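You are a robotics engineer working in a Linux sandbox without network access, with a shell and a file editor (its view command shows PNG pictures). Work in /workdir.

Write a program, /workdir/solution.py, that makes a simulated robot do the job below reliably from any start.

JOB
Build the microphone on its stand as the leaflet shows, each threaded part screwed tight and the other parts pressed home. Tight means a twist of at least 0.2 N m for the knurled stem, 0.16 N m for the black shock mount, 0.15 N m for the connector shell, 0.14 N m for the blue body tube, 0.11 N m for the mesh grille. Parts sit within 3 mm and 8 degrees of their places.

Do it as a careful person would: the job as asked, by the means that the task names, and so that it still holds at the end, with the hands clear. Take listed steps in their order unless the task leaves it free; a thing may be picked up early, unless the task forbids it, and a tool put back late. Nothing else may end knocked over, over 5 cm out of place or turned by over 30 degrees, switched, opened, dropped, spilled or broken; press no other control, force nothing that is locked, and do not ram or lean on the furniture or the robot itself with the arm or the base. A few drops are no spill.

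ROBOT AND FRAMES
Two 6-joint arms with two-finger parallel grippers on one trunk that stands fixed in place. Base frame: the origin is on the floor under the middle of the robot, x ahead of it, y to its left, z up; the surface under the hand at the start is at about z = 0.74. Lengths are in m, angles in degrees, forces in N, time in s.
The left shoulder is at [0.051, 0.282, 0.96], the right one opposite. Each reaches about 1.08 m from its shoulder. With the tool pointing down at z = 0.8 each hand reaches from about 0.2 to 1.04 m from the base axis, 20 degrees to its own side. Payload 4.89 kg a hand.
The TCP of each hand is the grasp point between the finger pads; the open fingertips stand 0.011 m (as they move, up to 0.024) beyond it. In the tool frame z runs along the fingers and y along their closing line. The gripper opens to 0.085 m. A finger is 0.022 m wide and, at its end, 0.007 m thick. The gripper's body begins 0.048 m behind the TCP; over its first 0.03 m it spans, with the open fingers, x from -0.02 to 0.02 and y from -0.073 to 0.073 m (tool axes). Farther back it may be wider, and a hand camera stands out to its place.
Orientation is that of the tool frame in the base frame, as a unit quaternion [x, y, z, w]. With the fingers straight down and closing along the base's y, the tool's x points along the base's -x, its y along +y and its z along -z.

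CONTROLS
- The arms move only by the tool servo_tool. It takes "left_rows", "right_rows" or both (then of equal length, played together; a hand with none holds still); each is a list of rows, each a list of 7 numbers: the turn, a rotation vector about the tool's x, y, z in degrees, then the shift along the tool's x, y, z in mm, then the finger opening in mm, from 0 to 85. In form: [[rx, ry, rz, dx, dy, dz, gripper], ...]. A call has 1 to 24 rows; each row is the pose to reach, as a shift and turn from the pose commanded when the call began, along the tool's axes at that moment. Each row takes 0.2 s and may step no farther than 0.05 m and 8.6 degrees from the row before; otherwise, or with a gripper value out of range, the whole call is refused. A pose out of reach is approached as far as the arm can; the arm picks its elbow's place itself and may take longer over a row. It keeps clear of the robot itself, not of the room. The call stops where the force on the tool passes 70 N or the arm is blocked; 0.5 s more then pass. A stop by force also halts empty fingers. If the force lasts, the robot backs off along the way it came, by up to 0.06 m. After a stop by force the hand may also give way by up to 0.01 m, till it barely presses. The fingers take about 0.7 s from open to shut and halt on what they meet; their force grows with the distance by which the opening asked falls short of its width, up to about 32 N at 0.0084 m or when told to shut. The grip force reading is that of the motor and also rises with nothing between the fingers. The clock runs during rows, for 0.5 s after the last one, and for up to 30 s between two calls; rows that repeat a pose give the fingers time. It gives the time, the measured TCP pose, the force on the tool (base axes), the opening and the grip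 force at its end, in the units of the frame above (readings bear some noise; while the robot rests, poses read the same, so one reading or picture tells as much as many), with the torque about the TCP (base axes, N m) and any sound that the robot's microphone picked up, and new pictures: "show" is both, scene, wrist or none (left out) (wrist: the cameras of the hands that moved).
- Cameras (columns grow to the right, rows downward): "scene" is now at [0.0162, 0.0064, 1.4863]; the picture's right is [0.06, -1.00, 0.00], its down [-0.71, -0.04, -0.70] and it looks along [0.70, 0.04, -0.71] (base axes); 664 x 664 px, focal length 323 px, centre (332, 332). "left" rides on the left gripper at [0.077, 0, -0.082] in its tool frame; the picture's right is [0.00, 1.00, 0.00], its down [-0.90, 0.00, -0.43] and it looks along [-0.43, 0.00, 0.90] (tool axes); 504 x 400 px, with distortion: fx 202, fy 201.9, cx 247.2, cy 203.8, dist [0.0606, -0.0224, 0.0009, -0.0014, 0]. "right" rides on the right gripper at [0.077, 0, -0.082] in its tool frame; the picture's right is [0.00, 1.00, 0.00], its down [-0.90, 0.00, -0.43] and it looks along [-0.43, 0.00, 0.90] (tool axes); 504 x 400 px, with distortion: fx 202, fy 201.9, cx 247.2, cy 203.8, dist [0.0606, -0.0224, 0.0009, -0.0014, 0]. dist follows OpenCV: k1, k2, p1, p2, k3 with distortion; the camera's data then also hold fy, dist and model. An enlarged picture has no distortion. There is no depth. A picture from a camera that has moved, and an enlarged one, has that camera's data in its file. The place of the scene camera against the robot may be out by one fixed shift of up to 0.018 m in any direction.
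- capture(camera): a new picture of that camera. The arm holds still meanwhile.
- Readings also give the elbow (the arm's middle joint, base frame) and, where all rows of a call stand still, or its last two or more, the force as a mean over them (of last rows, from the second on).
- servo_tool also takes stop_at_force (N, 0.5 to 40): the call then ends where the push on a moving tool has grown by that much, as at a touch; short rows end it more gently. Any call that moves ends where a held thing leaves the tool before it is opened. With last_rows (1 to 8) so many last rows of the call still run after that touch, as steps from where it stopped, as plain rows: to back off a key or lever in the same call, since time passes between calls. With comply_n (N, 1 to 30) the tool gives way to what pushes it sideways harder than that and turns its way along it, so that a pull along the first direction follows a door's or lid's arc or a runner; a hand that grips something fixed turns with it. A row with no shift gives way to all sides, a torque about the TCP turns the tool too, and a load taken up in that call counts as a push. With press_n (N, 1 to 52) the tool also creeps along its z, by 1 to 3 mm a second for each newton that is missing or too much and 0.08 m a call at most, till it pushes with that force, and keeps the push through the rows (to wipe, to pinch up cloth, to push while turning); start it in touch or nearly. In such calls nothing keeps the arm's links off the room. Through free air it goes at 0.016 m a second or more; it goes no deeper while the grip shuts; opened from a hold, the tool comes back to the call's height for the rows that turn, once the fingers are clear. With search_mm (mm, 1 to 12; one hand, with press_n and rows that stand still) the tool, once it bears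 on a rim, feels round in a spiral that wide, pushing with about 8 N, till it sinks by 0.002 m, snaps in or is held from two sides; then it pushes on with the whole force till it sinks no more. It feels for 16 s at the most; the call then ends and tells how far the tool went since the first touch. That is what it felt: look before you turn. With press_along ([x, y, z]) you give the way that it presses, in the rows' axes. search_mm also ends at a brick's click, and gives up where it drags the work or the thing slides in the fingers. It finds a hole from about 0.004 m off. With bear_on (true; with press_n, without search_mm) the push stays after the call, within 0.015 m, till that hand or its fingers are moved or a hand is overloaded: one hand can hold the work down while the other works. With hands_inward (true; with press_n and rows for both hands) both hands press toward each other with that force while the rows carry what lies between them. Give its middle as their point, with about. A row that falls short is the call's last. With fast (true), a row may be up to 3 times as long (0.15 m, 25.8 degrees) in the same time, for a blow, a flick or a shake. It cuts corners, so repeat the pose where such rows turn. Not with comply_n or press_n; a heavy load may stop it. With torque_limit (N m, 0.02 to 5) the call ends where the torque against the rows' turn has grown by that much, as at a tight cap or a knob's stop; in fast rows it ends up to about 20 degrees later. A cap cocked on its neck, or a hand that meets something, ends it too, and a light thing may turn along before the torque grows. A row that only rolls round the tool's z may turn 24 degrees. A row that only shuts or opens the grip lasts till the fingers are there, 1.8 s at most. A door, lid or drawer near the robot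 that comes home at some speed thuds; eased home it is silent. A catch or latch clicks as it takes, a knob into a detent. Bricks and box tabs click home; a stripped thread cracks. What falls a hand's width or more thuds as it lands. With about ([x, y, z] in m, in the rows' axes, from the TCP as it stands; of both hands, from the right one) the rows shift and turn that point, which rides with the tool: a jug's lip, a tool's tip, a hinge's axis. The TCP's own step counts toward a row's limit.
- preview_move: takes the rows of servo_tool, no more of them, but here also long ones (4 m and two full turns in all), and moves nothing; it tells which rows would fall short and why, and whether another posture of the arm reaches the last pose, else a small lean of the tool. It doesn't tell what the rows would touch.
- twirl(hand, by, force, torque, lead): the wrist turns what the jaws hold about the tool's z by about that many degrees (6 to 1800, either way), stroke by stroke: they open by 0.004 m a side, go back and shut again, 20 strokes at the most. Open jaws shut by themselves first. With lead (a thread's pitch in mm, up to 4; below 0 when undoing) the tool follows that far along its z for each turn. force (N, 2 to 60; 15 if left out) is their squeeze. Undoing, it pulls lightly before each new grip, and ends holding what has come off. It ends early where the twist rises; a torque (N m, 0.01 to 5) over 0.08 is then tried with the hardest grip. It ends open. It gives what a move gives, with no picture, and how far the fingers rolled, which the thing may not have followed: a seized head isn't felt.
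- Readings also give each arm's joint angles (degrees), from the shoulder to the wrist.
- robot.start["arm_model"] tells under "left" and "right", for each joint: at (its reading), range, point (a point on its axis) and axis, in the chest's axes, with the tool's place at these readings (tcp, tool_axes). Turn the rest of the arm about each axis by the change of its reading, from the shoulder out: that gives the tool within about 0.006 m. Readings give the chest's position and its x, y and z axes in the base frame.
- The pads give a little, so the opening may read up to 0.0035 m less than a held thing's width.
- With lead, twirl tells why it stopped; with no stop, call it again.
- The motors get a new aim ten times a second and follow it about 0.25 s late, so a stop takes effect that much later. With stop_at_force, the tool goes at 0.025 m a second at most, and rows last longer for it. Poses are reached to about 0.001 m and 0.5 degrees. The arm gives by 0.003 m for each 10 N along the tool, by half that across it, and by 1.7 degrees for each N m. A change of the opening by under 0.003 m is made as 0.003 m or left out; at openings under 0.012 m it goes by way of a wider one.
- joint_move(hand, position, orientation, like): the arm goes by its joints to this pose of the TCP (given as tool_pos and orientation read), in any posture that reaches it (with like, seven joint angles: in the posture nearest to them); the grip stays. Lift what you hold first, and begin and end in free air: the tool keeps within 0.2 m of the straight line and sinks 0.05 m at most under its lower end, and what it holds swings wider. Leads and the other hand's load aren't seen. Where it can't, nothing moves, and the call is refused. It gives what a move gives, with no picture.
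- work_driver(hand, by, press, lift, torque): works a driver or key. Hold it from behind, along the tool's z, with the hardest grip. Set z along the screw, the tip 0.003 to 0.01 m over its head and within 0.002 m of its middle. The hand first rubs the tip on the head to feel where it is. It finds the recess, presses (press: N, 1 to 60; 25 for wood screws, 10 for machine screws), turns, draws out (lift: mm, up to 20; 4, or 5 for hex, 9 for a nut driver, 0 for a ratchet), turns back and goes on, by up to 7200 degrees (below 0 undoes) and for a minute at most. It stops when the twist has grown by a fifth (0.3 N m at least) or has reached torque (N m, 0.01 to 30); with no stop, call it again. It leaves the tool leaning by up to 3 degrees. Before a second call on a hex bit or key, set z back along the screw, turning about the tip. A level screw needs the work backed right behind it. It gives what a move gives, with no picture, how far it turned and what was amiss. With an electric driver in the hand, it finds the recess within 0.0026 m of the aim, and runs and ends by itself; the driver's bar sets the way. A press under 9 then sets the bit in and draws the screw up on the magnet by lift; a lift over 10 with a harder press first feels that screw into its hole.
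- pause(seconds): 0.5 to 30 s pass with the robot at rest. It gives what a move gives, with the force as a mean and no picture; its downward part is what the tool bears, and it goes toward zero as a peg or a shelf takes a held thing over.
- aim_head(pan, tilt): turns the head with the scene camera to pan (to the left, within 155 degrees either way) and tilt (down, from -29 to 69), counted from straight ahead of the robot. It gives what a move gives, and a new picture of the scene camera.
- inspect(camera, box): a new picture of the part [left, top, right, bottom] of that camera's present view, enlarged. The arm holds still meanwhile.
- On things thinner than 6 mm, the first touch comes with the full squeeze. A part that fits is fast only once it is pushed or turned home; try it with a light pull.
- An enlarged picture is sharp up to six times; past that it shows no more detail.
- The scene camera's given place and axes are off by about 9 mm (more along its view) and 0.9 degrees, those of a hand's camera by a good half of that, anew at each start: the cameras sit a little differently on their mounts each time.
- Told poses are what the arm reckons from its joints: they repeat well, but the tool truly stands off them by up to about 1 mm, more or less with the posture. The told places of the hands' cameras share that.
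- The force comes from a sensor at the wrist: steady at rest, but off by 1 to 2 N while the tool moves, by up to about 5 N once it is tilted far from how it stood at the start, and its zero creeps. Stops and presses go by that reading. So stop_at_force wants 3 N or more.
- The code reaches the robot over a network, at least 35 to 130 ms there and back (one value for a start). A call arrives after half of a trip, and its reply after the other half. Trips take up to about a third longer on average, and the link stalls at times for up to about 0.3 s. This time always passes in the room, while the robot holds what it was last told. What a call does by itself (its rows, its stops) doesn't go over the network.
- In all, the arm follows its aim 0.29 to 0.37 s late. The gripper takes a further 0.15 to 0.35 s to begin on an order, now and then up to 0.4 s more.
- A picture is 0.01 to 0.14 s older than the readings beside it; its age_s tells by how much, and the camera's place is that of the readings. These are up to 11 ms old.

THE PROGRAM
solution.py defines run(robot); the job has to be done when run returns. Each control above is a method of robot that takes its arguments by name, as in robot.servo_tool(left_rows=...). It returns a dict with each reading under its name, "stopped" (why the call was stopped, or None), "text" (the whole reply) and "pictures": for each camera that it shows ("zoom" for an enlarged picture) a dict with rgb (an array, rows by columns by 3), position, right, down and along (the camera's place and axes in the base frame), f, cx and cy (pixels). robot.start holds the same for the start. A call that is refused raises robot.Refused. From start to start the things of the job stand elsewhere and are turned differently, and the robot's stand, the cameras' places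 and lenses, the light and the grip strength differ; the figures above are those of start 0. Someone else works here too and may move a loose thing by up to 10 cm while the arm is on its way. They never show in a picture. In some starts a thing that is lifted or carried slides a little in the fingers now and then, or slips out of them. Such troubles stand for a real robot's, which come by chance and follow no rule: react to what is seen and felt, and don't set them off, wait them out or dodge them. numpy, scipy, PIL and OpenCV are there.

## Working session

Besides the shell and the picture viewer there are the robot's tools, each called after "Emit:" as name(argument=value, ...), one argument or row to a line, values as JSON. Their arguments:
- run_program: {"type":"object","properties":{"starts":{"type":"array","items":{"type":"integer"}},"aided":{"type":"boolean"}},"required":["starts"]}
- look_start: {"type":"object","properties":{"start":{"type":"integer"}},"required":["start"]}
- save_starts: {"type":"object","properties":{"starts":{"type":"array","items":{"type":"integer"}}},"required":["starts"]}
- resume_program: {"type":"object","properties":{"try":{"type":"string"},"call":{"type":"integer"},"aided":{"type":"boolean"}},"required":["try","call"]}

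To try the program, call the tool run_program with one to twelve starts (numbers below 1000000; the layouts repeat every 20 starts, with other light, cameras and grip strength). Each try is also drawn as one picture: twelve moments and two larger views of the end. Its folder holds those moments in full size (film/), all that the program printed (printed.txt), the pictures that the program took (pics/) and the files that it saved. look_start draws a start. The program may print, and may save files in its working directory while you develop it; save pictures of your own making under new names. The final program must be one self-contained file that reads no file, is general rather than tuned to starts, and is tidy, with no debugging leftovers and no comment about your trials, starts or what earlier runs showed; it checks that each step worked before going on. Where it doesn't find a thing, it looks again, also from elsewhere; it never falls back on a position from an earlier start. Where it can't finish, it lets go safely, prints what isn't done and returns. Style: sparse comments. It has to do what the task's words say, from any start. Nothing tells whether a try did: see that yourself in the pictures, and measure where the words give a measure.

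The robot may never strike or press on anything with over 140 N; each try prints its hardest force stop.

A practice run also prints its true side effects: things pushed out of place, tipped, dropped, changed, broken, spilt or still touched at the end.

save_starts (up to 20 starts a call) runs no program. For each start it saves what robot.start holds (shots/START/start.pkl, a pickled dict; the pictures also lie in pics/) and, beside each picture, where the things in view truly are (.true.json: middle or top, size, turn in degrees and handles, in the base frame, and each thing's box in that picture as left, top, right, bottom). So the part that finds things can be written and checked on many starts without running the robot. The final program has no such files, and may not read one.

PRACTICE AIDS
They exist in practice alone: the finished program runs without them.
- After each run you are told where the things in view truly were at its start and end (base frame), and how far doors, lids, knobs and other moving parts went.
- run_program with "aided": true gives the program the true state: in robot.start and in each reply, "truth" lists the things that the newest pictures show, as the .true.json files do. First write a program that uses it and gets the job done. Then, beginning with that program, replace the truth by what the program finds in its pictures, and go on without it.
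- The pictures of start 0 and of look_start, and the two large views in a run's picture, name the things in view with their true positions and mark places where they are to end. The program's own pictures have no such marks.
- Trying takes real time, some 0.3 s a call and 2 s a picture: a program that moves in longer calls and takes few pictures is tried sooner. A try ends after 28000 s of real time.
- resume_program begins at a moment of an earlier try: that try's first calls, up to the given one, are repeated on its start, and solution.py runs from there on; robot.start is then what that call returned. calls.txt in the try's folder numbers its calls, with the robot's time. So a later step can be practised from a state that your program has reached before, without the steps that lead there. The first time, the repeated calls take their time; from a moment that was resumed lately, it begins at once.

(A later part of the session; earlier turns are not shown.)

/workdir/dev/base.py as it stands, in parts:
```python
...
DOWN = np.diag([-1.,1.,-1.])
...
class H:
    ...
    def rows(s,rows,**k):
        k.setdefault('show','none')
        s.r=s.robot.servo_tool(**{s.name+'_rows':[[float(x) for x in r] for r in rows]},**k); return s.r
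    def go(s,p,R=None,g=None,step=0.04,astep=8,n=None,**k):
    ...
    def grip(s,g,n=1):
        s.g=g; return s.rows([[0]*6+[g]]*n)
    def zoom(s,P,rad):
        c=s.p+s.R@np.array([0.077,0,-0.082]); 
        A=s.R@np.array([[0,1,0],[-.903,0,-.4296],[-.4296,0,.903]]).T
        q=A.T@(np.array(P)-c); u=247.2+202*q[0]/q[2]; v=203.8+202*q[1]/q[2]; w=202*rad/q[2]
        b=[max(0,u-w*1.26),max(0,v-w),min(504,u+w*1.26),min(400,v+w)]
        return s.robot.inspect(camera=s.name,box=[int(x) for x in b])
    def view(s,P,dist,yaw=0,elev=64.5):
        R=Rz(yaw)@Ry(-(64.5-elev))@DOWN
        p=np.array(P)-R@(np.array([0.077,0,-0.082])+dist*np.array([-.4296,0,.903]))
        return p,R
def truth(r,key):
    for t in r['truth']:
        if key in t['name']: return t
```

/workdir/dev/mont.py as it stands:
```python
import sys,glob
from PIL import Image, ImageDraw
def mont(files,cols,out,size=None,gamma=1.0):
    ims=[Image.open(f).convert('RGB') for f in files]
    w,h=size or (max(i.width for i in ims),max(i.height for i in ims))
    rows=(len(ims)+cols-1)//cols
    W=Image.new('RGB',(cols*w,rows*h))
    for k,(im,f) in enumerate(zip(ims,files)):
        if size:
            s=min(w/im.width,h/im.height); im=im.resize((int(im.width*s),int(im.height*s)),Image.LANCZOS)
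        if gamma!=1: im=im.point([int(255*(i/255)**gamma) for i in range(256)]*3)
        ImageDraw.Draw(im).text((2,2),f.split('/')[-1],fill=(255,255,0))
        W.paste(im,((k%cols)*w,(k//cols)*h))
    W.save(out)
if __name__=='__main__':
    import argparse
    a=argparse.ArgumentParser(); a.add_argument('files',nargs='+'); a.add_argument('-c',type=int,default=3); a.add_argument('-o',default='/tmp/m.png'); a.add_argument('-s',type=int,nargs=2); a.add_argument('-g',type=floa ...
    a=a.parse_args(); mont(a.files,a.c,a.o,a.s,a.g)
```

```bash
cd /workdir; grep -o '^[0-9]* stopped.*' runs/004_start0/printed.txt | sed 's/stopped in.*tool got//' ; cd runs/004_start0/pics; python3 /workdir/dev/mont.py *_zoom.png $(ls *_right.png | tail -1) -c 3 -g 0.6 -o /tmp/a.png; for f in *_zoom.json; do cat $f; echo; done
```

```text
85  [0.5295, 0.1402, 0.7628] [0.3, 0.0, 0.7] [0.5295, 0.1402, 0.7628] [0.0, -0.1, 0.4] 0.0851
70  [0.5301, 0.1393, 0.7678] [0.2, -0.3, 1.1] [0.5301, 0.1393, 0.7678] [0.2, 0.0, 0.5] 0.0704
55  [0.5302, 0.14, 0.772] [0.2, -0.2, 0.2] [0.5302, 0.14, 0.7721] [0.0, 0.1, 0.3] 0.0547
45  [0.5302, 0.1401, 0.7738] [0.0, -0.3, 0.7] [0.5302, 0.1401, 0.7738] [-0.3, -0.3, 0.7] 0.0448
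35  [0.5301, 0.1397, 0.7752] [-0.1, 0.1, 1.3] [0.5301, 0.1397, 0.7752] [0.0, -0.1, 0.5] 0.0347
25  [0.53, 0.1403, 0.7759] [0.4, -0.4, 0.5] [0.5301, 0.1404, 0.7759] [0.1, -0.6, 0.6] 0.0248
15  [0.5302, 0.1401, 0.7763] [-0.2, 0.2, 1.3] [0.5302, 0.1401, 0.7764] [-0.2, 0.2, 0.9] 0.0147
0  [0.529, 0.1398, 0.7761] [0.4, -0.1, 0.5] [0.5299, 0.1401, 0.7758] [0.0, -0.3, -0.1] 0.0
{"position": [0.5502, -0.1992, 1.0998], "right": [-1.0, 0.002, 0.0034], "down": [0.0034, 0.0049, 1.0], "along": [0.002, 1.0, -0.0049], "f": 468.8, "cx": 251.8, "cy": 195.2, "age_s": 0.029}
{"position": [0.5498, -0.1995, 1.0996], "right": [-1.0, 0.0028, 0.0034], "down": [0.0034, 0.0037, 1.0], "along": [0.0028, 1.0, -0.0037], "f": 468.8, "cx": 251.8, "cy": 195.2, "age_s": 0.016}
{"position": [0.5498, -0.1995, 1.0996], "right": [-1.0, 0.0028, 0.0033], "down": [0.0034, 0.0037, 1.0], "along": [0.0028, 1.0, -0.0037], "f": 991.9, "cx": 252.7, "cy": 364.8, "age_s": 0.031}
{"position": [0.5498, -0.1995, 1.0996], "right": [-1.0, 0.0028, 0.0033], "down": [0.0033, 0.0037, 1.0], "along": [0.0028, 1.0, -0.0037], "f": 991.9, "cx": 252.7, "cy": 364.8, "age_s": 0.033}
{"position": [0.5498, -0.1995, 1.0996], "right": [-1.0, 0.0028, 0.0033], "down": [0.0034, 0.0037, 1.0], "along": [0.0028, 1.0, -0.0037], "f": 991.9, "cx": 252.7, "cy": 364.8, "age_s": 0.033}
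```

View /tmp/a.png

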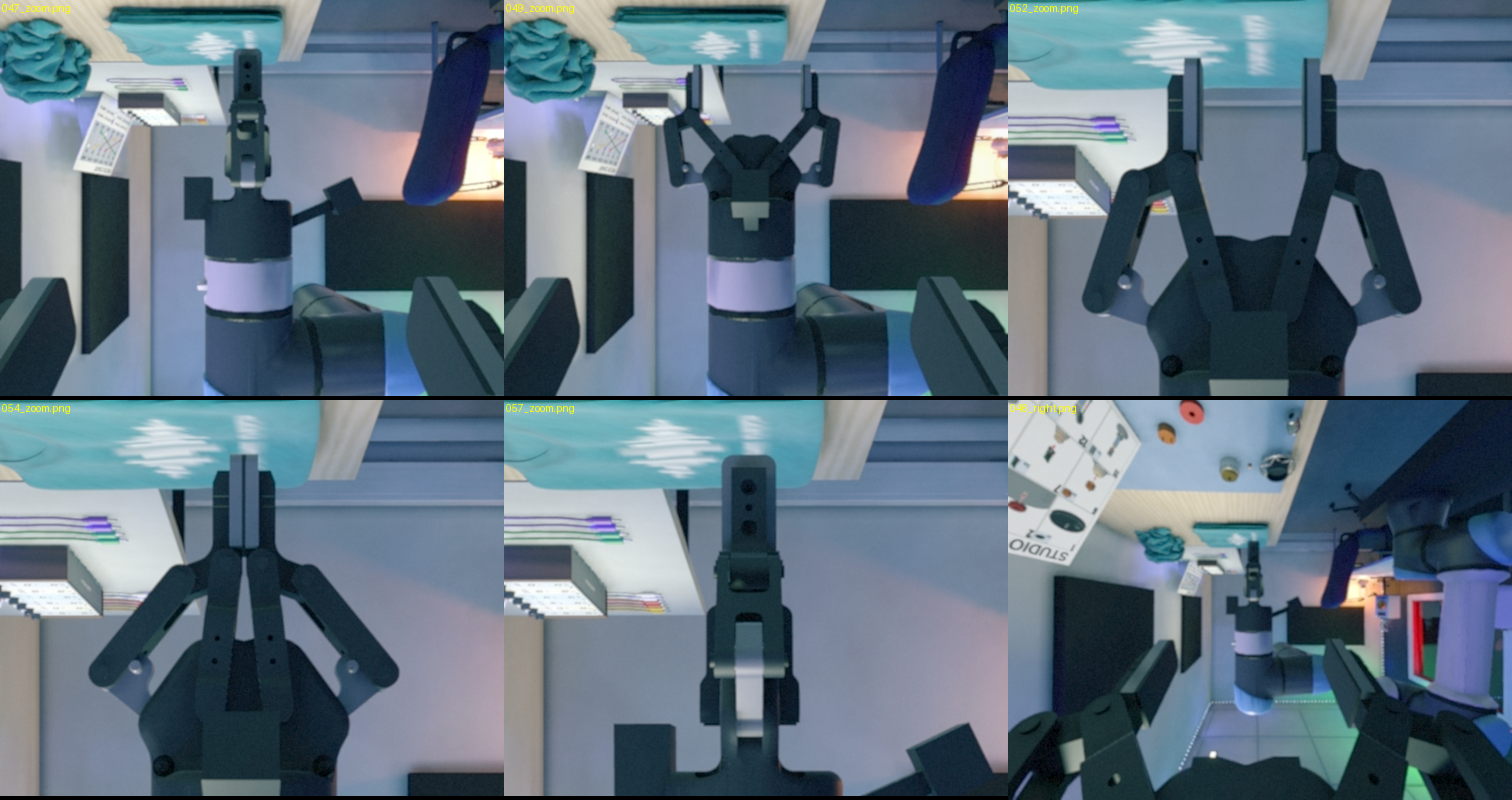

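View /workdir/runs/004_start0/film.png

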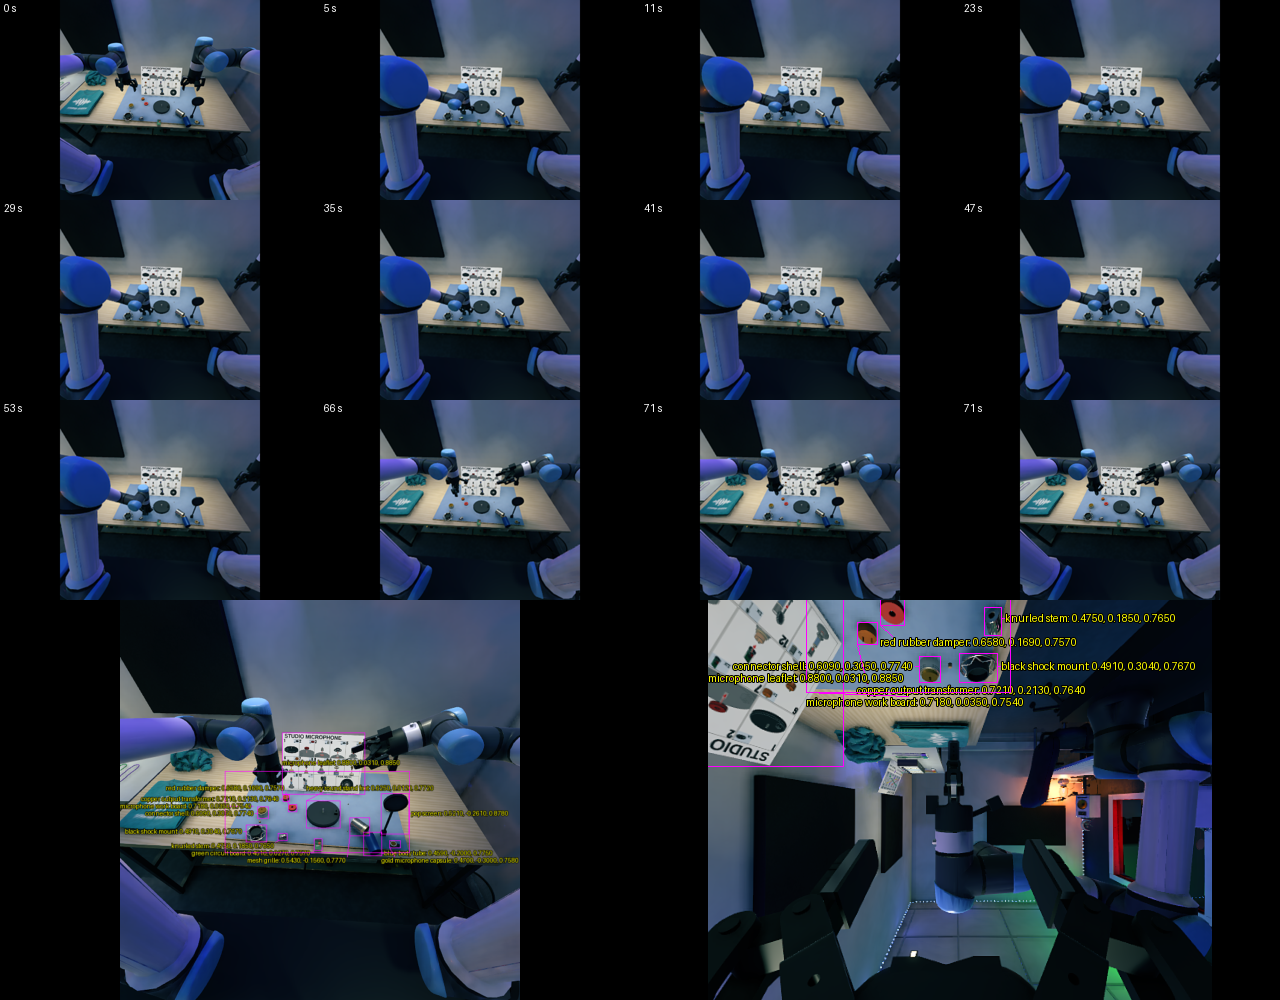

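```bash
cd /workdir
cat >> dev/base.py <<'EOF'
def tip(g): return (-32.7+np.sqrt(57**2-(g/2-5.8)**2))/1000
def _fine(s,p,R=None,g=None,tol=0.00025):
    s.go(p,R,g)
    for _ in range(3):
        s.r=s.robot.pause(seconds=0.5)
        if np.linalg.norm(s.p-p)<tol: break
        s.go(p,R)
H.fine=_fine
def _log(s,tag=''):
    r=s.r; h=s.name
    extra=[l for l in r['text'].split('\n') if not (l.startswith(('left_','right_','chest','head','t:')) or 'joints allow' in l)]
    print(f"{tag} t={r['t']} p={r[h+'_tool_pos']} F={r[h+'_force']} T={r[h+'_wrist_torque']} w={r[h+'_width']} f={r[h+'_finger_force']} j6={r[h+'_joint angles'][6]}",extra)
H.log=_log
def tr(robot,*keys):
    r=robot.capture(camera='scene'); d={t['name']:t for t in r['truth']}
    for c in ('left','right'):
        if all(any(k in n for n in d) for k in keys): break
        r=robot.capture(camera=c); d.update({t['name']:t for t in r['truth']})
    out=[]
    for k in keys:
        t=[v for n,v in d.items() if k in n]; t=t[0] if t else None
        print('   truth',k,t and (t['centre'],t['yaw'],t['tilt'],t['foot_top_z'])); out.append(t)
    return out
EOF
cat > solution.py <<'EOF'
import sys,os,time; sys.path.insert(0,'/workdir/dev')
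from base import *
def run(robot):
    L=H(robot,'left'); Rr=H(robot,'right'); T=robot.start
    F=np.array(truth(T,'foot')['centre'])
    p,R=Rr.view(F+[0,0,0.03],0.22,90,15); print(p)
    Rr.go([p[0],p[1],1.05],R); Rr.go(p,R); Rr.zoom(F+[0,0,0.02],0.04);Rr.zoom(F+[0,0,0.0],0.09)
    c=np.array(truth(T,'damper')['centre'])
    z=0.752+tip(41)+0.001
    L.go([c[0],c[1],0.85],DOWN,g=55); L.fine([c[0],c[1],z],DOWN); L.log('at')
    for g in (44,41,38,35): L.grip(g); L.log(f'grip{g}')
    L.go([c[0],c[1],0.86],DOWN); L.fine([F[0],F[1],z+0.046],DOWN); L.log('over'); Rr.zoom(F+[0,0,0.02],0.04); L.zoom(L.p-[0,0,0.02],0.03)
    tr(robot,'damper','foot')
    L.go([F[0],F[1],z+0.015],DOWN,stop_at_force=4,step=0.002); L.log('down');Rr.zoom(F+[0,0,0.02],0.04)
    tr(robot,'damper','foot')
    for f in (5,10,20):
        L.rows([[0]*6+[L.g]]*8,press_n=f); L.log(f'press{f}'); tr(robot,'damper')
    L.grip(55); L.log('open'); L.go([F[0],F[1],0.9],DOWN); Rr.zoom(F+[0,0,0.02],0.04)
    tr(robot,'damper','foot')
EOF
```

```text
(no output)
```

Emit:
run_program(
  starts=[12],
  aided=true,
)

```text
start 12: the program ran to its end; ended at 47 s after 40 calls; force stops 0; side effects: none; picture: runs/005_start12/film.png
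truly, at the start (base frame, m): heavy round stand foot middle [0.629, -0.047, 0.772], turned -90.0 degrees; red rubber damper middle [0.737, 0.218, 0.757], turned 129.0 degrees; knurled stem middle [0.456, 0.043, 0.765], turned 155.0 degrees; black shock mount middle [0.529, 0.279, 0.767], turned 41.0 degrees; connector shell middle [0.649, 0.244, 0.774], turned -25.0 degrees; copper output transformer middle [0.526, 0.169, 0.764], turned -76.0 degrees; green circuit board middle [0.468, -0.184, 0.757], turned -177.0 degrees; blue body tube middle [0.461, -0.271, 0.776], turned -20.0 degrees; cream capsule deck middle [0.616, -0.418, 0.766], turned 42.0 degrees; gold microphone capsule middle [0.715, -0.403, 0.758], turned -163.0 degrees; mesh grille middle [0.691, -0.317, 0.777], turned 148.0 degrees; pop screen middle [0.513, -0.346, 0.878], turned -90.0 degrees; microphone leaflet middle [0.866, -0.047, 0.885], turned -90.0 degrees; microphone work board middle [0.704, -0.047, 0.754], turned -90.0 degrees
truly, at the end (base frame, m): heavy round stand foot middle [0.629, -0.047, 0.772], turned -90.0 degrees; red rubber damper middle [0.629, -0.047, 0.777], turned 129.0 degrees; knurled stem middle [0.454, 0.041, 0.765], turned -142.0 degrees; black shock mount middle [0.529, 0.279, 0.767], turned 41.0 degrees; connector shell middle [0.649, 0.244, 0.774], turned -25.0 degrees; copper output transformer middle [0.526, 0.169, 0.764], turned -76.0 degrees; green circuit board middle [0.468, -0.184, 0.757], turned -177.0 degrees; blue body tube middle [0.463, -0.265, 0.776], turned 68.0 degrees; cream capsule deck middle [0.616, -0.418, 0.766], turned 42.0 degrees; gold microphone capsule middle [0.715, -0.403, 0.758], turned -163.0 degrees; mesh grille middle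 [0.693, -0.315, 0.777], turned 62.0 degrees; pop screen middle [0.513, -0.346, 0.878], turned -90.0 degrees; microphone work board middle [0.704, -0.047, 0.754], turned -90.0 degrees; microphone leaflet middle [0.866, -0.047, 0.885], turned -90.0 degrees
[ 0.629      -0.14708209  0.86444838]
STOP stopped in row 5 (right hand): the arm was blocked (forearm on something outside); the commanded pose is now the measured one
at t=15.9 p=[0.7365, 0.218, 0.7757] F=[0.2, 0.1, 0.2] T=[-0.03, 0.02, 0.03] w=0.0553 f=0.1 j6=5.7 ['stops so far: 1']
grip44 t=17.2 p=[0.7365, 0.218, 0.7756] F=[0.4, 0.0, 0.3] T=[0.0, 0.04, 0.03] w=0.0445 f=0.1 j6=5.7 ['stops so far: 1']
grip41 t=18.9 p=[0.7365, 0.218, 0.7757] F=[0.5, -0.1, 0.3] T=[-0.02, 0.05, 0.02] w=0.0416 f=0.4 j6=5.7 ['stops so far: 1']
grip38 t=20.9 p=[0.7365, 0.218, 0.7759] F=[-0.1, 0.1, 2.8] T=[-0.01, 0.02, 0.02] w=0.04 f=10.0 j6=5.7 ['stops so far: 1']
grip35 t=22.9 p=[0.7365, 0.218, 0.7761] F=[-0.1, 0.0, 3.0] T=[-0.01, 0.03, 0.03] w=0.0392 f=18.7 j6=5.7 ['stops so far: 1']
over t=32.9 p=[0.6288, -0.0475, 0.8216] F=[0.4, 0.3, -0.2] T=[-0.06, 0.05, 0.02] w=0.0392 f=18.8 j6=28.9 ['stops so far: 1']
   truth damper ([0.629, -0.048, 0.803], 129.0, 0, [0.798, 0.808])
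   truth foot ([0.629, -0.047, 0.772], -90.0, 0, [0.752, 0.793])
STOP stopped in row 5 (left hand): the force on the tool changed by as much as was asked; the commanded pose now lies on the row's line, as far along as the tool got
down t=35.0 p=[0.6284, -0.0473, 0.8164] F=[0.7, 0.6, 0.7] T=[-0.02, 0.01, 0.03] w=0.0392 f=19.2 j6=28.9 ['stops so far: 1', "stopped in row 5 (left hand): the force on the tool changed by as much as was asked; the commanded pose now lies on the row's line, as far along as the tool got"]
   truth damper ([0.628, -0.047, 0.797], 129.0, 0, [0.792, 0.802])
   truth foot ([0.629, -0.047, 0.772], -90.0, 0, [0.752, 0.793])
press5 t=38.3 p=[0.6288, -0.0472, 0.8078] F=[0.4, -0.3, 0.0] T=[0.03, 0.05, 0.01] w=0.0412 f=34.1 j6=28.9 ['stops so far: 1']
   truth damper ([0.629, -0.047, 0.789], 129.0, 0, [0.784, 0.794])
press10 t=40.9 p=[0.6285, -0.0474, 0.7954] F=[-1.5, 1.7, 9.5] T=[0.01, 0.14, 0.01] w=0.0412 f=33.8 j6=28.9 ['stops so far: 1']
   truth damper ([0.628, -0.047, 0.777], 129.0, 0, [0.772, 0.782])
press20 t=43.4 p=[0.6286, -0.0475, 0.7954] F=[-3.8, 3.2, 19.7] T=[0.1, 0.23, 0.01] w=0.0412 f=33.8 j6=28.9 ['stops so far: 1']
   truth damper ([0.629, -0.047, 0.777], 129.0, 0, [0.772, 0.782])
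open t=45.3 p=[0.6286, -0.0474, 0.7954] F=[0.8, -0.2, 0.1] T=[0.02, 0.09, 0.02] w=0.0553 f=0.0 j6=28.9 ['stops so far: 1']
   truth damper ([0.629, -0.047, 0.777], 129.0, 0, [0.772, 0.782])
   truth foot ([0.629, -0.047, 0.772], -90.0, 0, [0.752, 0.793])
```

```bash
mkdir -p /workdir/src && cd /workdir && cat > src/a_geom.py <<'EOF'
"""Builds the studio microphone on its stand, step by step as its leaflet shows."""
import cv2
import numpy as np
from scipy import ndimage
from scipy.spatial.transform import Rotation

MM = 0.001
EX, EY, EZ = np.eye(3)
DOWN = np.diag([-1.0, 1.0, -1.0])


class Trouble(Exception):
    """A step went wrong and may be tried again."""


# ---------------------------------------------------------------- geometry

def unit(v):
    v = np.asarray(v, float)
    return v / np.maximum(np.linalg.norm(v, axis=-1, keepdims=True), 1e-12)


def norm(v):
    return np.linalg.norm(v, axis=-1)


def turn(axis, degrees):
    return Rotation.from_rotvec(np.multiply.outer(np.radians(degrees), axis)).as_matrix()


def rotvec(R):
    return Rotation.from_matrix(R).as_rotvec(degrees=True)


def wrap(degrees, period=360.0):
    return (degrees + period / 2) % period - period / 2


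def heading(v):
    return np.degrees(np.arctan2(v[..., 1], v[..., 0]))


def angle_between(a, b):
    return np.degrees(np.arccos(np.clip(np.sum(unit(a) * unit(b), axis=-1), -1, 1)))


def pose(p=(0, 0, 0), R=np.eye(3)):
    p, R = np.asarray(p, float), np.asarray(R, float)
    T = np.zeros(np.broadcast_shapes(p.shape[:-1], R.shape[:-2]) + (4, 4))
    T[..., :3, :3], T[..., :3, 3], T[..., 3, 3] = R, p, 1
    return T


def pos(T):
    return T[..., :3, 3]


def rot(T):
    return T[..., :3, :3]


def axis_of(T, i=2):
    return T[..., :3, i]


def inv(T):
    Rt = np.swapaxes(rot(T), -1, -2)
    return pose(-(Rt @ pos(T)[..., None])[..., 0], Rt)


def apply(T, points):
    return points @ np.swapaxes(rot(T), -1, -2) + pos(T)[..., None, :]


def shifted(T, by):
    return pose(pos(T) + by, rot(T))


def twist(x):
    """The pose for a shift x[:3] and a rotation vector x[3:], in radians."""
    return pose(x[:3], Rotation.from_rotvec(x[3:]).as_matrix())


def swing(a, b):
    """The least rotation that takes direction a to direction b."""
    n = np.cross(a, b)
    if norm(n) < 1e-9:
        n = np.cross(a, EX if abs(unit(a)[0]) < 0.9 else EY)
    return turn(unit(n), angle_between(a, b))


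def between(A, B, n):
    """n poses on the straight way from A to B, the last one being B."""
    s = np.arange(1, n + 1)[:, None] / n
    w = np.radians(rotvec(rot(A).T @ rot(B)))
    return pose(pos(A) + s * (pos(B) - pos(A)), rot(A) @ Rotation.from_rotvec(s * w).as_matrix())


def gap(A, B):
    """Distance and angle between poses."""
    trace = np.sum(rot(A) * rot(B), axis=(-1, -2))
    return norm(pos(A) - pos(B)), np.degrees(np.arccos(np.clip((trace - 1) / 2, -1, 1)))


class Solid:
    """An obstacle: a box (three half sizes) or a cylinder along its z (radius, half height)."""

    def __init__(self, T, half):
        self.T, self.half = T, np.asarray(half, float)

    def distance(self, points):
        q = np.abs((points - pos(self.T)) @ rot(self.T))
        if len(self.half) == 2:
            q = np.stack([np.hypot(q[..., 0], q[..., 1]), q[..., 2]], axis=-1)
        q = q - self.half
        return norm(np.maximum(q, 0)) + np.minimum(q.max(axis=-1), 0)

    def at(self, T):
        return Solid(T @ self.T, self.half)
EOF
cat > src/b_arm.py <<'EOF'
from a_geom import *
# ---------------------------------------------------------------- the robot's body

CAMERA = pose([0.077, 0, -0.082], turn(EY, -25.45) @ turn(EZ, 90))


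def fingertip(opening):
    """How far the fingertips stand beyond the TCP."""
    return np.sqrt(0.057 ** 2 - (opening / 2 - 0.0058) ** 2) - 0.0327


def ball_row(a, b, radius, count):
    return [(*(np.array(a) + s * np.subtract(b, a)), radius) for s in np.linspace(0, 1, count)]


def finger_balls(opening):
    half, tip, balls = opening / 2 / MM, fingertip(opening) / MM, []
    for side in (-1, 1):
        for x in (-7.5, 0, 7.5):
            balls += ball_row((x, side * (half + 3.7), tip - 3.7), (x, side * (half + 3.7), tip - 34), 3.7, 6)
        for x in (-3.5, 3.5):
            balls += ball_row((x, side * (half + 9), tip - 11), (x, side * (half + 9), tip - 34), 5, 4)
    return np.array(balls) * MM


def hand_balls(opening):
    half, tip, balls = opening / 2 / MM, fingertip(opening) / MM, []
    for side in (-1, 1):
        for x in (-7, 7):
            balls += ball_row((x, side * (half + 8), tip - 45), (x, side * (half + 22), tip - 51), 10, 2)
            balls += ball_row((x, side * (half + 22), tip - 51), (x, side * 61, -80), 11, 4)[1:]
        for x in (-10, 10):
            balls += ball_row((x, side * (half + 7), tip - 48), (x, side * 14, -78), 10, 4)
        balls += ball_row((0, side * 12, -68), (0, side * 22, -88), 22, 2)
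    balls += ball_row((0, 0, -128), (0, 0, -190), 43, 4)
    balls += [(82, 0, -101, 26), (55, 0, -113, 14), (-42, 0, -97, 22), (-42, 0, -112, 22)]
    return np.array(balls) * MM


class Chain:
    """Kinematics of one arm with its elbow up; the right arm is the mirror image of the left."""

    def __init__(self, model, chest):
        point, axis = np.array(model["point"]), np.array(model["axis"])
        self.mirror = np.array([1, np.sign(point[0, 1]), 1])
        self.base = (point[0] + chest) * self.mirror
        self.limits = np.delete(np.array(model["range"]), 2, axis=0)
        across = axis[1]
        flat = lambda v: norm(v - across * (v @ across))
        self.upper, self.fore = flat(point[3] - point[1]), flat(point[4] - point[3])
        self.offset = abs((point[5] - point[0]) @ across)
        self.link = abs((point[6] - point[5]) @ axis[5])
        self.tool = abs((np.array(model["tcp"]) - point[5]) @ axis[6])

    def inverse(self, T):
        """Joint angles for poses, and how far they stay from limits and singularities, in degrees."""
        x, z = axis_of(T, 0) * self.mirror, axis_of(T) * self.mirror
        w = pos(T) * self.mirror - self.tool * z - self.base
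        r = np.maximum(norm(w[..., :2]), self.offset + 1e-6)
        pan = np.arctan2(w[..., 1], w[..., 0]) + np.arcsin(self.offset / r)
        e, n = self._plane(pan)
        dip = np.arctan2(-np.sum(z * e, -1), -z[..., 2])
        link = e * np.cos(dip)[..., None] - EZ * np.sin(dip)[..., None]
        w = w - self.link * link
        out, up = np.sum(w * e, -1), w[..., 2]
        bend = (out ** 2 + up ** 2 - self.upper ** 2 - self.fore ** 2) / (2 * self.upper * self.fore)
        elbow = np.arccos(np.clip(bend, -1, 1))
        lift = np.arctan2(out, up) - np.arctan2(self.fore * np.sin(elbow), self.upper + self.fore * np.cos(elbow))
        q = np.degrees(np.stack([
            -pan, lift, elbow, lift + elbow - dip, np.arccos(np.clip(-np.sum(z * n, -1), -1, 1)),
            np.arctan2(np.sum(x * np.cross(z, link), -1), -np.sum(x * link, -1))], axis=-1))
        slack = np.minimum(q - self.limits[:, 0], self.limits[:, 1] - q).min(axis=-1)
        for room in (q[..., 2] - 12, 152 - q[..., 2], q[..., 4] - 10, 145 - q[..., 4], (r - 0.2) * 500):
            slack = np.minimum(slack, room)
        return q, slack

    @staticmethod
    def _plane(pan):
        c, s, o = np.cos(pan), np.sin(pan), np.zeros_like(pan)
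        return np.stack([c, s, o], -1), np.stack([-s, c, o], -1)

    def _joints(self, q):
        a = np.radians(q)[..., None]
        e, n = self._plane(-a[..., 0, 0])
        lift, fore = a[..., 1, :], a[..., 1, :] + a[..., 2, :]
        dip = fore - a[..., 3, :]
        elbow = self.base + self.upper * (e * np.sin(lift) + EZ * np.cos(lift))
        wrist = elbow + self.fore * (e * np.sin(fore) + EZ * np.cos(fore))
        link = e * np.cos(dip) - EZ * np.sin(dip)
        z = -(e * np.sin(dip) + EZ * np.cos(dip)) * np.sin(a[..., 4, :]) - n * np.cos(a[..., 4, :])
        x = -link * np.cos(a[..., 5, :]) + np.cross(z, link) * np.sin(a[..., 5, :])
        return n, elbow, wrist, link, z, x

    def forward(self, q):
        n, _, wrist, link, z, x = self._joints(q)
        p = wrist - self.offset * n + self.link * link + self.tool * z
        x, z = x * self.mirror, z * self.mirror
        return pose(p * self.mirror, np.stack([x, np.cross(z, x), z], axis=-1))

    def balls(self, q):
        """Centres and radii of balls that cover the arm's links."""
        n, elbow, wrist, link, z, _ = self._joints(q)
        corner = wrist - self.offset * n
        head = corner + self.link * link
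        rods = [(self.base - 0.138 * n, elbow - 0.138 * n, 0.07, 7), (elbow - 0.16 * n, elbow, 0.07, 3),
                (elbow, wrist, 0.052, 11), (wrist + 0.025 * n, corner, 0.054, 5),
                (corner - 0.025 * link, head, 0.052, 4), (head - 0.025 * z, head + 0.04 * z, 0.052, 3)]
        centres = [a + s * (b - a) for a, b, _, count in rods for s in np.linspace(0, 1, count)]
        return np.stack(centres, axis=-2) * self.mirror, np.repeat([r[2] for r in rods], [r[3] for r in rods])
EOF
cat > /tmp/t.py <<'EOF'
import sys,pickle; sys.path.insert(0,'/workdir/src')
from b_arm import *
d=pickle.load(open('/workdir/shots/3/start.pkl','rb'))
for h,p,qq,ja in (('left',[0.5998, 0.0302, 0.95],[0.0, 0.94, -0.001, 0.342],[31.2, 23.3, 110.9, 169.9, 109.4, 25.0]),('right',[0.5496, -0.0926, 1.1331],[-0.598, 0.6, 0.375, 0.375],[-2.9, 2.2, 108.0, 104.4, 26.0, -96.4])):
    c=Chain(d['arm_model'][h],np.array(d['chest position']))
    T=pose(p,Rotation.from_quat(qq).as_matrix())
    q,s=c.inverse(T); print(q.round(1),ja,s, gap(c.forward(q),T), c.upper,c.fore,c.offset,c.link,c.tool)
    print(c.balls(q[None])[0].shape)
print(rot(CAMERA).T.round(4))
import json
for s in (0,1,2,3):
  d=pickle.load(open(f'/workdir/shots/{s}/start.pkl','rb'))
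  for h in ('left','right'):
    p=d['pictures'][h]; T=pose(d[h+'_tool_pos'],Rotation.from_quat(d[h+'_orientation']).as_matrix())
    C=pose(p['position'],np.stack([p['right'],p['down'],p['along']],1)); X=inv(T)@C; print(pos(X).round(4),rotvec(rot(CAMERA).T@rot(X)).round(2),p['f'],p['cx'],p['cy'],p['dist'])
EOF
python3 /tmp/t.py
```

```text
[ 31.2  23.3 110.9 169.9 109.3  24.9] [31.2, 23.3, 110.9, 169.9, 109.4, 25.0] 35.65519543199363 (np.float64(2.5438405243138006e-16), np.float64(1.7075472925031877e-06)) 0.4250187360252189 0.39195837616509915 0.13394745999999996 0.09998321999999996 0.24205553
(1, 33, 3)
[ -2.9   2.2 108.1 104.6  26.  -96.2] [-2.9, 2.2, 108.0, 104.4, 26.0, -96.4] 16.041033860662477 (np.float64(4.163336342344337e-17), np.float64(0.0)) 0.42498422313674766 0.39202004584519823 0.13399067999999997 0.09998995999999997 0.24207033
(1, 33, 3)
[[ 0.      1.      0.    ]
 [-0.903   0.     -0.4297]
 [-0.4297  0.      0.903 ]]
[ 0.0766  0.0002 -0.0819] [0.01 0.05 0.01] 202.0 247.2 203.8 [ 0.0606 -0.0224  0.0009 -0.0014  0.    ]
[ 0.0765 -0.0002 -0.0818] [0.03 0.07 0.07] 202.0 247.2 203.8 [ 0.0606 -0.0224  0.0009 -0.0014  0.    ]
[ 0.0769  0.     -0.0819] [0.01 0.   0.07] 202.0 247.2 203.8 [ 0.0606 -0.0224  0.0009 -0.0014  0.    ]
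[ 0.0769  0.0004 -0.0819] [-0.06  0.01  0.08] 202.0 247.2 203.8 [ 0.0606 -0.0224  0.0009 -0.0014  0.    ]
[ 0.0767  0.0002 -0.0816] [-0.04  0.    0.09] 202.0 247.2 203.8 [ 0.0606 -0.0224  0.0009 -0.0014  0.    ]
[ 0.0767  0.0003 -0.082 ] [-0.07 -0.05  0.11] 202.0 247.2 203.8 [ 0.0606 -0.0224  0.0009 -0.0014  0.    ]
[ 0.0769  0.     -0.0817] [0.01 0.09 0.06] 202.0 247.2 203.8 [ 0.0606 -0.0224  0.0009 -0.0014  0.    ]
[ 0.0765 -0.0001 -0.082 ] [-0.03  0.06  0.09] 202.0 247.2 203.8 [ 0.0606 -0.0224  0.0009 -0.0014  0.    ]
```

```bash
cd /workdir && cat > src/c_motion.py <<'EOF'
from b_arm import *
# ---------------------------------------------------------------- moving the hands

SKIN = 3 * MM


class Hand:
    """One arm: its readings, the pose last commanded, and moves that keep clear of the room."""

    def __init__(self, robot, name, world):
        self.robot, self.name, self.world = robot, name, world
        self.chain = Chain(robot.start["arm_model"][name], np.array(robot.start["chest position"]))
        self.side = self.chain.mirror[1]
        self.reply = robot.start
        self.aim = self.pose
        self.opening = min(self.width, 0.085)
        self.load = np.zeros((0, 4))
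        self.mount = np.eye(4)
        self.other = None

    def read(self, key):
        return np.array(self.reply[f"{self.name}_{key}"])

    @property
    def pose(self):
        return pose(self.read("tool_pos"), Rotation.from_quat(self.read("orientation")).as_matrix())

    @property
    def width(self):
        return float(self.read("width"))

    @property
    def force(self):
        return self.read("force")

    def clearance(self, T, opening=None, load=None, ignore=()):
        """The least distance to anything for each pose; below zero where a pose can't be taken."""
        opening = self.opening if opening is None else opening
        load = self.load if load is None else load
        q, slack = self.chain.inverse(T)
        room = np.minimum(slack, 10) * 0.01
        ok = np.flatnonzero(room > 0)
        body = hand_balls(opening)
        small = np.vstack([finger_balls(opening), load])
        solids = self.world.solids(ignore)
        for balls, margin in ((body, 3 * MM), (None, 12 * MM), (small, 0)):
            if balls is None:
                centres, radii = self.chain.balls(q[ok])
            else:
                centres, radii = apply(T[ok], balls[:, :3]), balls[:, 3]
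            room[ok] = np.minimum(room[ok], self._room(centres, radii + margin, solids))
            ok = ok[room[ok] > -0.01]
        return room

    def _room(self, centres, radii, solids):
        room = (centres[..., 2] - radii - self.world.ground(centres)).min(axis=-1, initial=1)
        if not len(room):
            return room
        low, high = centres.min(axis=1) - radii.max(), centres.max(axis=1) + radii.max()
        for solid in solids:
            away = norm(np.maximum(0, np.maximum(low - pos(solid.T), pos(solid.T) - high)))
            near = np.flatnonzero(away < norm(solid.half) + 0.04)
            room[near] = np.minimum(room[near], (solid.distance(centres[near]) - radii - SKIN).min(axis=-1))
        for *centre, radius in self.other.outline():
            near = np.flatnonzero(norm(np.maximum(0, np.maximum(low - centre, centre - high))) < radius + 0.04)
            room[near] = np.minimum(room[near], (norm(centres[near] - centre) - radii - radius - 0.01).min(axis=-1))
        return np.minimum(room, 0.04)

    def outline(self):
        """Balls that cover this arm as it stands."""
        centres, radii = self.chain.balls(self.chain.inverse(self.aim)[0])
        hand = np.array([(0, 0, 0, 30), (0, 40, -5, 28), (0, -40, -5, 28), (0, 45, -60, 42), (0, -45, -60, 42),
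                         (0, 0, -105, 62), (0, 0, -170, 48), (82, 0, -101, 28)]) * MM
        hand = np.vstack([hand, self.load])
        return np.column_stack([np.vstack([centres, apply(self.aim, hand[:, :3])]), np.append(radii, hand[:, 3])])

    def _arc(self, A, B):
        """Poses on the straight way in joint space."""
        qa, qb = self.chain.inverse(A)[0], self.chain.inverse(B)[0]
        n = int(max(np.abs(qb - qa).max() / 2.5, gap(A, B)[0] / 0.01)) + 1
        path = self.chain.forward(qa + (qb - qa) * np.arange(1, n + 1)[:, None] / n)
        path[-1] = B
        return path

    @staticmethod
    def _line(A, B):
        distance, angle = gap(A, B)
        return between(A, B, int(max(distance / 0.01, angle / 2.5)) + 1)

    def _smooth(self, path):
        q = self.chain.inverse(path)[0]
        return np.abs(np.diff(q, axis=0)).max(initial=0) < 25

    def _routes(self, A, B):
        yield [self._line(A, B)]
        yield [self._arc(A, B)]
        top = max(pos(A)[2], pos(B)[2])
        backs = [[T] + [T @ pose([0, 0, -d]) for d in (0.05, 0.12)] for T in (A, B)]
        for rise in (0.0, 0.03, 0.07, 0.12, 0.2, 0.3):
            for i, j in ((0, 0), (1, 1), (2, 0), (0, 2), (2, 2)):
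                a, b = backs[0][i], backs[1][j]
                a2, b2 = (shifted(T, EZ * max(0, top + rise - pos(T)[2])) for T in (a, b))
                out, back = [self._line(A, a), self._line(a, a2)], [self._line(b2, b), self._line(b, B)]
                if i == 0:
                    yield out + [self._line(a2, b2)] + back
                yield out + [self._arc(a2, b2)] + back
        rng = np.random.default_rng(0)
        for _ in range(250):
            a, b = (shifted(T, rng.normal(0, 0.05, 3) + EZ * rng.uniform(0.02, 0.25)) for T in (A, B))
            via = pose((pos(a) + pos(b)) / 2 + rng.normal(0, 0.08, 3) + EZ * 0.08, turn(EZ, rng.uniform(-90, 90)) @ DOWN)
            yield [self._line(A, a), self._arc(a, via), self._arc(via, b), self._line(b, B)]

    def route(self, B, ignore=()):
        """Legs of a free way to B, or None."""
        A = self.aim
        ends = self.clearance(np.stack([A, B]), ignore=ignore)
        for legs in self._routes(A, B):
            path = np.concatenate(legs)
            wanted = np.full(len(path), 0.012)
            for T, room in zip((A, B), ends):
                distance, angle = gap(path, T)
                wanted = np.minimum(wanted, room - 1.5 * MM + 0.1 * (distance + angle * MM))
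            if self._smooth(np.concatenate([[A], path])) and all(
                    np.all(self.clearance(path[k], ignore=ignore) >= wanted[k])
                    for k in (slice(None, None, 6), slice(None))):
                return legs
        return None

    def travel(self, T, ignore=()):
        legs = self.route(T, ignore)
        if legs is None:
            raise Trouble(f"the {self.name} hand has no free way")
        stride = 3 if len(self.load) else 4
        path = [P for leg in legs for P in leg[::-1][::stride][::-1]]
        self.follow(path)

    def follow(self, path):
        """Plays poses in free air, cut into steps that the controller accepts."""
        steps, last = [], self.aim
        for T in path:
            distance, angle = gap(last, T)
            if distance > 1e-5 or angle > 0.01:
                steps += list(between(last, T, int(max(distance / 0.045, angle / 8.2)) + 1))
            last = T
        while steps:
            count = min(len(steps), 20)
            self.servo(steps[:count])
            steps = steps[count:]
            if self.reply["stopped"]:
                self.rest()
                self.aim = self.pose
                raise Trouble(f"the {self.name} hand {self.reply_stop}")

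    def servo(self, poses, **options):
        local = inv(self.aim) @ np.array(poses)
        rows = np.column_stack([rotvec(rot(local)), pos(local) / MM, np.full(len(local), self.opening / MM)])
        self.reply = self.robot.servo_tool(**{f"{self.name}_rows": rows.tolist()}, **options)
        self.reply_stop = self.reply["stopped"]
        self.aim = self.pose if self.reply_stop or options else poses[-1]
        return self.reply_stop

    def rest(self, seconds=0.5):
        self.reply = self.robot.pause(seconds=seconds)

    def line(self, T, step=0.02):
        self.follow(between(self.aim, T, int(gap(self.aim, T)[0] / step) + 1))

    def settle(self, T):
        """Goes straight to a pose in free air and corrects what is left over."""
        self.line(T, 0.01)
        for _ in range(3):
            self.rest()
            distance, angle = gap(self.pose, T)
            self.aim = self.pose
            if distance < 0.2 * MM and angle < 0.25:
                break
            self.servo([T])

    def grip(self, opening):
        self.opening = float(np.clip(opening, 0, 0.085))
        self.servo([self.aim])
EOF
cat > dev/exp.py <<'EOF'
import sys,time,pickle; sys.path.insert(0,'/workdir/src')
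from c_motion import *
np.set_printoptions(precision=4,suppress=True,linewidth=200)
KEYS=dict(foot='foot',damper='damper',stem='stem',mount='mount',shell='shell',transformer='transformer',pcb='circuit',tube='tube',deck='deck',capsule='gold',grille='grille',pop='pop',board='work board',leaflet='leaflet')
def truth(r):
    return {k:t for k,v in KEYS.items() for t in r['truth'] if v in t['name']}
class TW:
    def __init__(s,robot): s.t=truth(robot.start)
    def ground(s,c): return 0.752
    def solids(s,ignore=()):
        out=[Solid(pose([-0.05,0,0.4]),[.27,.6,.4]),Solid(pose([-0.08,0,1.2]),[.12,.4])]
        for k,t in s.t.items():
            if k in ignore or k=='board': continue
            c=np.array(t['centre']); z=np.array(t['size']); R=turn(EZ,t['yaw'])
            if k=='pop': out+=[Solid(pose(c,R),[.012,.125]),Solid(pose(c+[0,0,.08],R@turn(EX,90)),[.045,.008])]
            elif k=='leaflet': out+=[Solid(pose(c,R@turn(EX,-36)),[.21,.012,.165])]
            elif k=='foot': out+=[Solid(pose(c-[0,0,.01]),[.082,.01]),Solid(pose(c),[.005,.021]),Solid(pose(c+R@[0,-.065,0],R),[.014,.009,.017])]
            elif t['tilt']<20: out+=[Solid(pose(c),[z[0]/2,z[2]/2])]
            else: out+=[Solid(pose(c),[np.hypot(z[0],z[2])/2,z[1]/2])]
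        return out
def setup(robot):
    W=TW(robot); L=Hand(robot,'left',W); R=Hand(robot,'right',W); L.other=R; R.other=L
    return W,L,R
def park(h): h.travel(pose([0.36,0.62*h.side,1.12],DOWN))
def log(s,tag=''):
    r=s.reply; h=s.name
    extra=[l[:260] for l in r['text'].split('\n') if not (l.startswith(('left_','right_','chest','head','t:')) or 'joints allow' in l)]
    print(f"{tag} t={r['t']} p={r[h+'_tool_pos']} F={r[h+'_force']} T={r[h+'_wrist_torque']} w={r[h+'_width']} f={r[h+'_finger_force']} j6={r[h+'_joint angles'][6]}",extra or '')
def tr(robot,W,*keys):
    d={}
    for c in ('scene','left','right'):
        d.update(truth(robot.capture(camera=c)))
        if all(k in d for k in keys): break
    W.t.update(d)
    for k in keys:
        t=d.get(k); print('   truth',k,t and (t['centre'],t['yaw'],t['tilt'],t['foot_top_z']))
    return d
def zoom(h,P,rad):
    q=apply(inv(h.pose@CAMERA),np.array([P]))[0]
    x,y=q[:2]/q[2]; r2=x*x+y*y; k=1+.0606*r2-.0224*r2*r2
    u=247.2+202*x*k; v=203.8+202*y*k; w=202*rad/q[2]
    return h.robot.inspect(camera=h.name,box=[int(x) for x in (max(0,u-w*1.26),max(0,v-w),min(504,u+w*1.26),min(400,v+w))])
def view(h,P,dist,az,elev,rolls=(0,180,90,-90),offs=(0,-15,-25)):
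    d=-(turn(EZ,az)@turn(EY,-elev)@EX); c=[];cost=[]
    for roll in rolls:
      for off in offs:
        x=unit(np.cross(d,EZ)); R=np.stack([-x,np.cross(d,-x),d],1)@turn(EZ,roll)@turn(EX,off)
        c.append(pose(np.array(P)-d*dist,R)@inv(CAMERA)); cost.append(abs(roll)*.01+abs(off)*.02)
    c=np.array(c); room=h.clearance(c)
    for i in np.argsort(cost):
        if room[i]>0.008 and h.route(c[i]) is not None:
            h.travel(c[i]); h.rest(); return True
    return False
EOF
cat > solution.py <<'EOF'
import sys; sys.path.insert(0,'/workdir/dev')
from exp import *
def run(robot):
    W,L,R=setup(robot); park(L); park(R); robot.capture(camera='scene')
    t0=time.time()
    for k in ('foot','mount','shell','transformer','deck','pop','pop2','pcb','capsule','stem','tube','grille'):
        t=W.t[k.rstrip('2')]; c=np.array(t['centre']); rad=max(t['size'])*0.62
        if k=='pop': c=c-[0,0,.105]; rad=.03
        if k=='pop2': c=c+[0,0,.08]; rad=.06
        h=L if c[1]>-0.1 else R
        park(h.other)
        n=0
        for elev in (8,15,25,35):
            for az in (180,90*h.side,135*h.side,-90*h.side,-135*h.side,45*h.side):
                if view(h,c,0.25,az,elev):
                    r=zoom(h,c,rad); print(k,robot._n,az,elev,round(time.time()-t0)); n+=1
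                    if n>=2: break
            if n>=2: break
        if k in ('pop','pop2','foot','pcb','capsule','tube','grille'):
            for az in (180,90,-90,0):
                if view(h,c,0.2,az,80): zoom(h,c,rad); print(k,robot._n,'top'); break
    park(R)
    if view(L,[0,0,1.0],0.6,10,10): robot.capture(camera='left')
EOF
```

```text
(no output)
```

Emit:
run_program(
  starts=[18],
  aided=true,
)

```text
start 18: the program ran to its end; ended at 257 s after 125 calls; force stops 0; side effects: none; picture: runs/006_start18/film.png
truly, at the start (base frame, m): heavy round stand foot middle [0.584, -0.002, 0.772], turned -90.0 degrees; red rubber damper middle [0.401, -0.035, 0.757], turned 9.0 degrees; knurled stem middle [0.562, 0.279, 0.765], turned -149.0 degrees; black shock mount middle [0.478, 0.254, 0.767], turned -167.0 degrees; connector shell middle [0.496, 0.352, 0.774], turned 5.0 degrees; copper output transformer middle [0.61, 0.348, 0.764], turned 25.0 degrees; green circuit board middle [0.425, -0.35, 0.757], turned -72.0 degrees; blue body tube middle [0.578, -0.161, 0.776], turned 96.0 degrees; cream capsule deck middle [0.719, -0.333, 0.766], turned -37.0 degrees; gold microphone capsule middle [0.58, -0.308, 0.758], turned 107.0 degrees; mesh grille middle [0.632, -0.365, 0.777], turned -175.0 degrees; pop screen middle [0.467, -0.301, 0.878], turned -90.0 degrees; microphone work board middle [0.659, -0.002, 0.754], turned -90.0 degrees; microphone leaflet middle [0.82, -0.003, 0.885], turned -90.0 degrees
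truly, at the end (base frame, m): heavy round stand foot middle [0.584, -0.002, 0.772], turned -90.0 degrees; red rubber damper middle [0.401, -0.035, 0.757], turned 9.0 degrees; knurled stem middle [0.562, 0.279, 0.765], turned -149.0 degrees; black shock mount middle [0.478, 0.254, 0.767], turned -167.0 degrees; connector shell middle [0.496, 0.352, 0.774], turned 5.0 degrees; copper output transformer middle [0.61, 0.348, 0.764], turned 25.0 degrees; green circuit board middle [0.425, -0.35, 0.757], turned -72.0 degrees; blue body tube middle [0.578, -0.161, 0.776], turned 96.0 degrees; cream capsule deck middle [0.719, -0.333, 0.766], turned -37.0 degrees; gold microphone capsule middle [0.58, -0.308, 0.758], turned 107.0 degrees; mesh grille middle [0.632, -0.365, 0.777], turned -175.0 degrees; pop screen middle [0.467, -0.301, 0.878], turned -90.0 degrees; microphone work board middle [0.659, -0.002, 0.754], turned -90.0 degrees
foot 8 135.0 8 2
foot 11 180 15 4
foot 14 top
mount 18 90.0 8 7
mount 21 45.0 8 8
shell 24 90.0 8 10
shell 27 135.0 8 11
transformer 30 90.0 8 12
transformer 33 135.0 8 13
deck 38 -90.0 8 16
deck 41 -135.0 8 17
pop 44 -90.0 8 19
pop 50 90.0 8 24
pop2 56 -90.0 8 29
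pop2 59 -135.0 8 30
pop2 63 top
pcb 67 -90.0 8 35
pcb 73 90.0 8 41
pcb 77 top
capsule 81 -90.0 8 47
capsule 84 -135.0 8 49
capsule 88 top
stem 93 90.0 8 54
stem 96 45.0 8 56
tube 101 -90.0 8 60
tube 107 90.0 8 65
tube 111 top
grille 115 -90.0 8 69
grille 118 -135.0 8 70
grille 121 top
```

```bash
cd /workdir/runs/006_start18/pics; python3 /workdir/dev/mont.py $(ls *_zoom.png | head -15) -c 3 -g 0.65 -o /tmp/a.png;  python3 /workdir/dev/mont.py $(ls *_zoom.png | tail -15) -c 3 -g 0.65 -o /tmp/b.png
```

```text
(no output)
```

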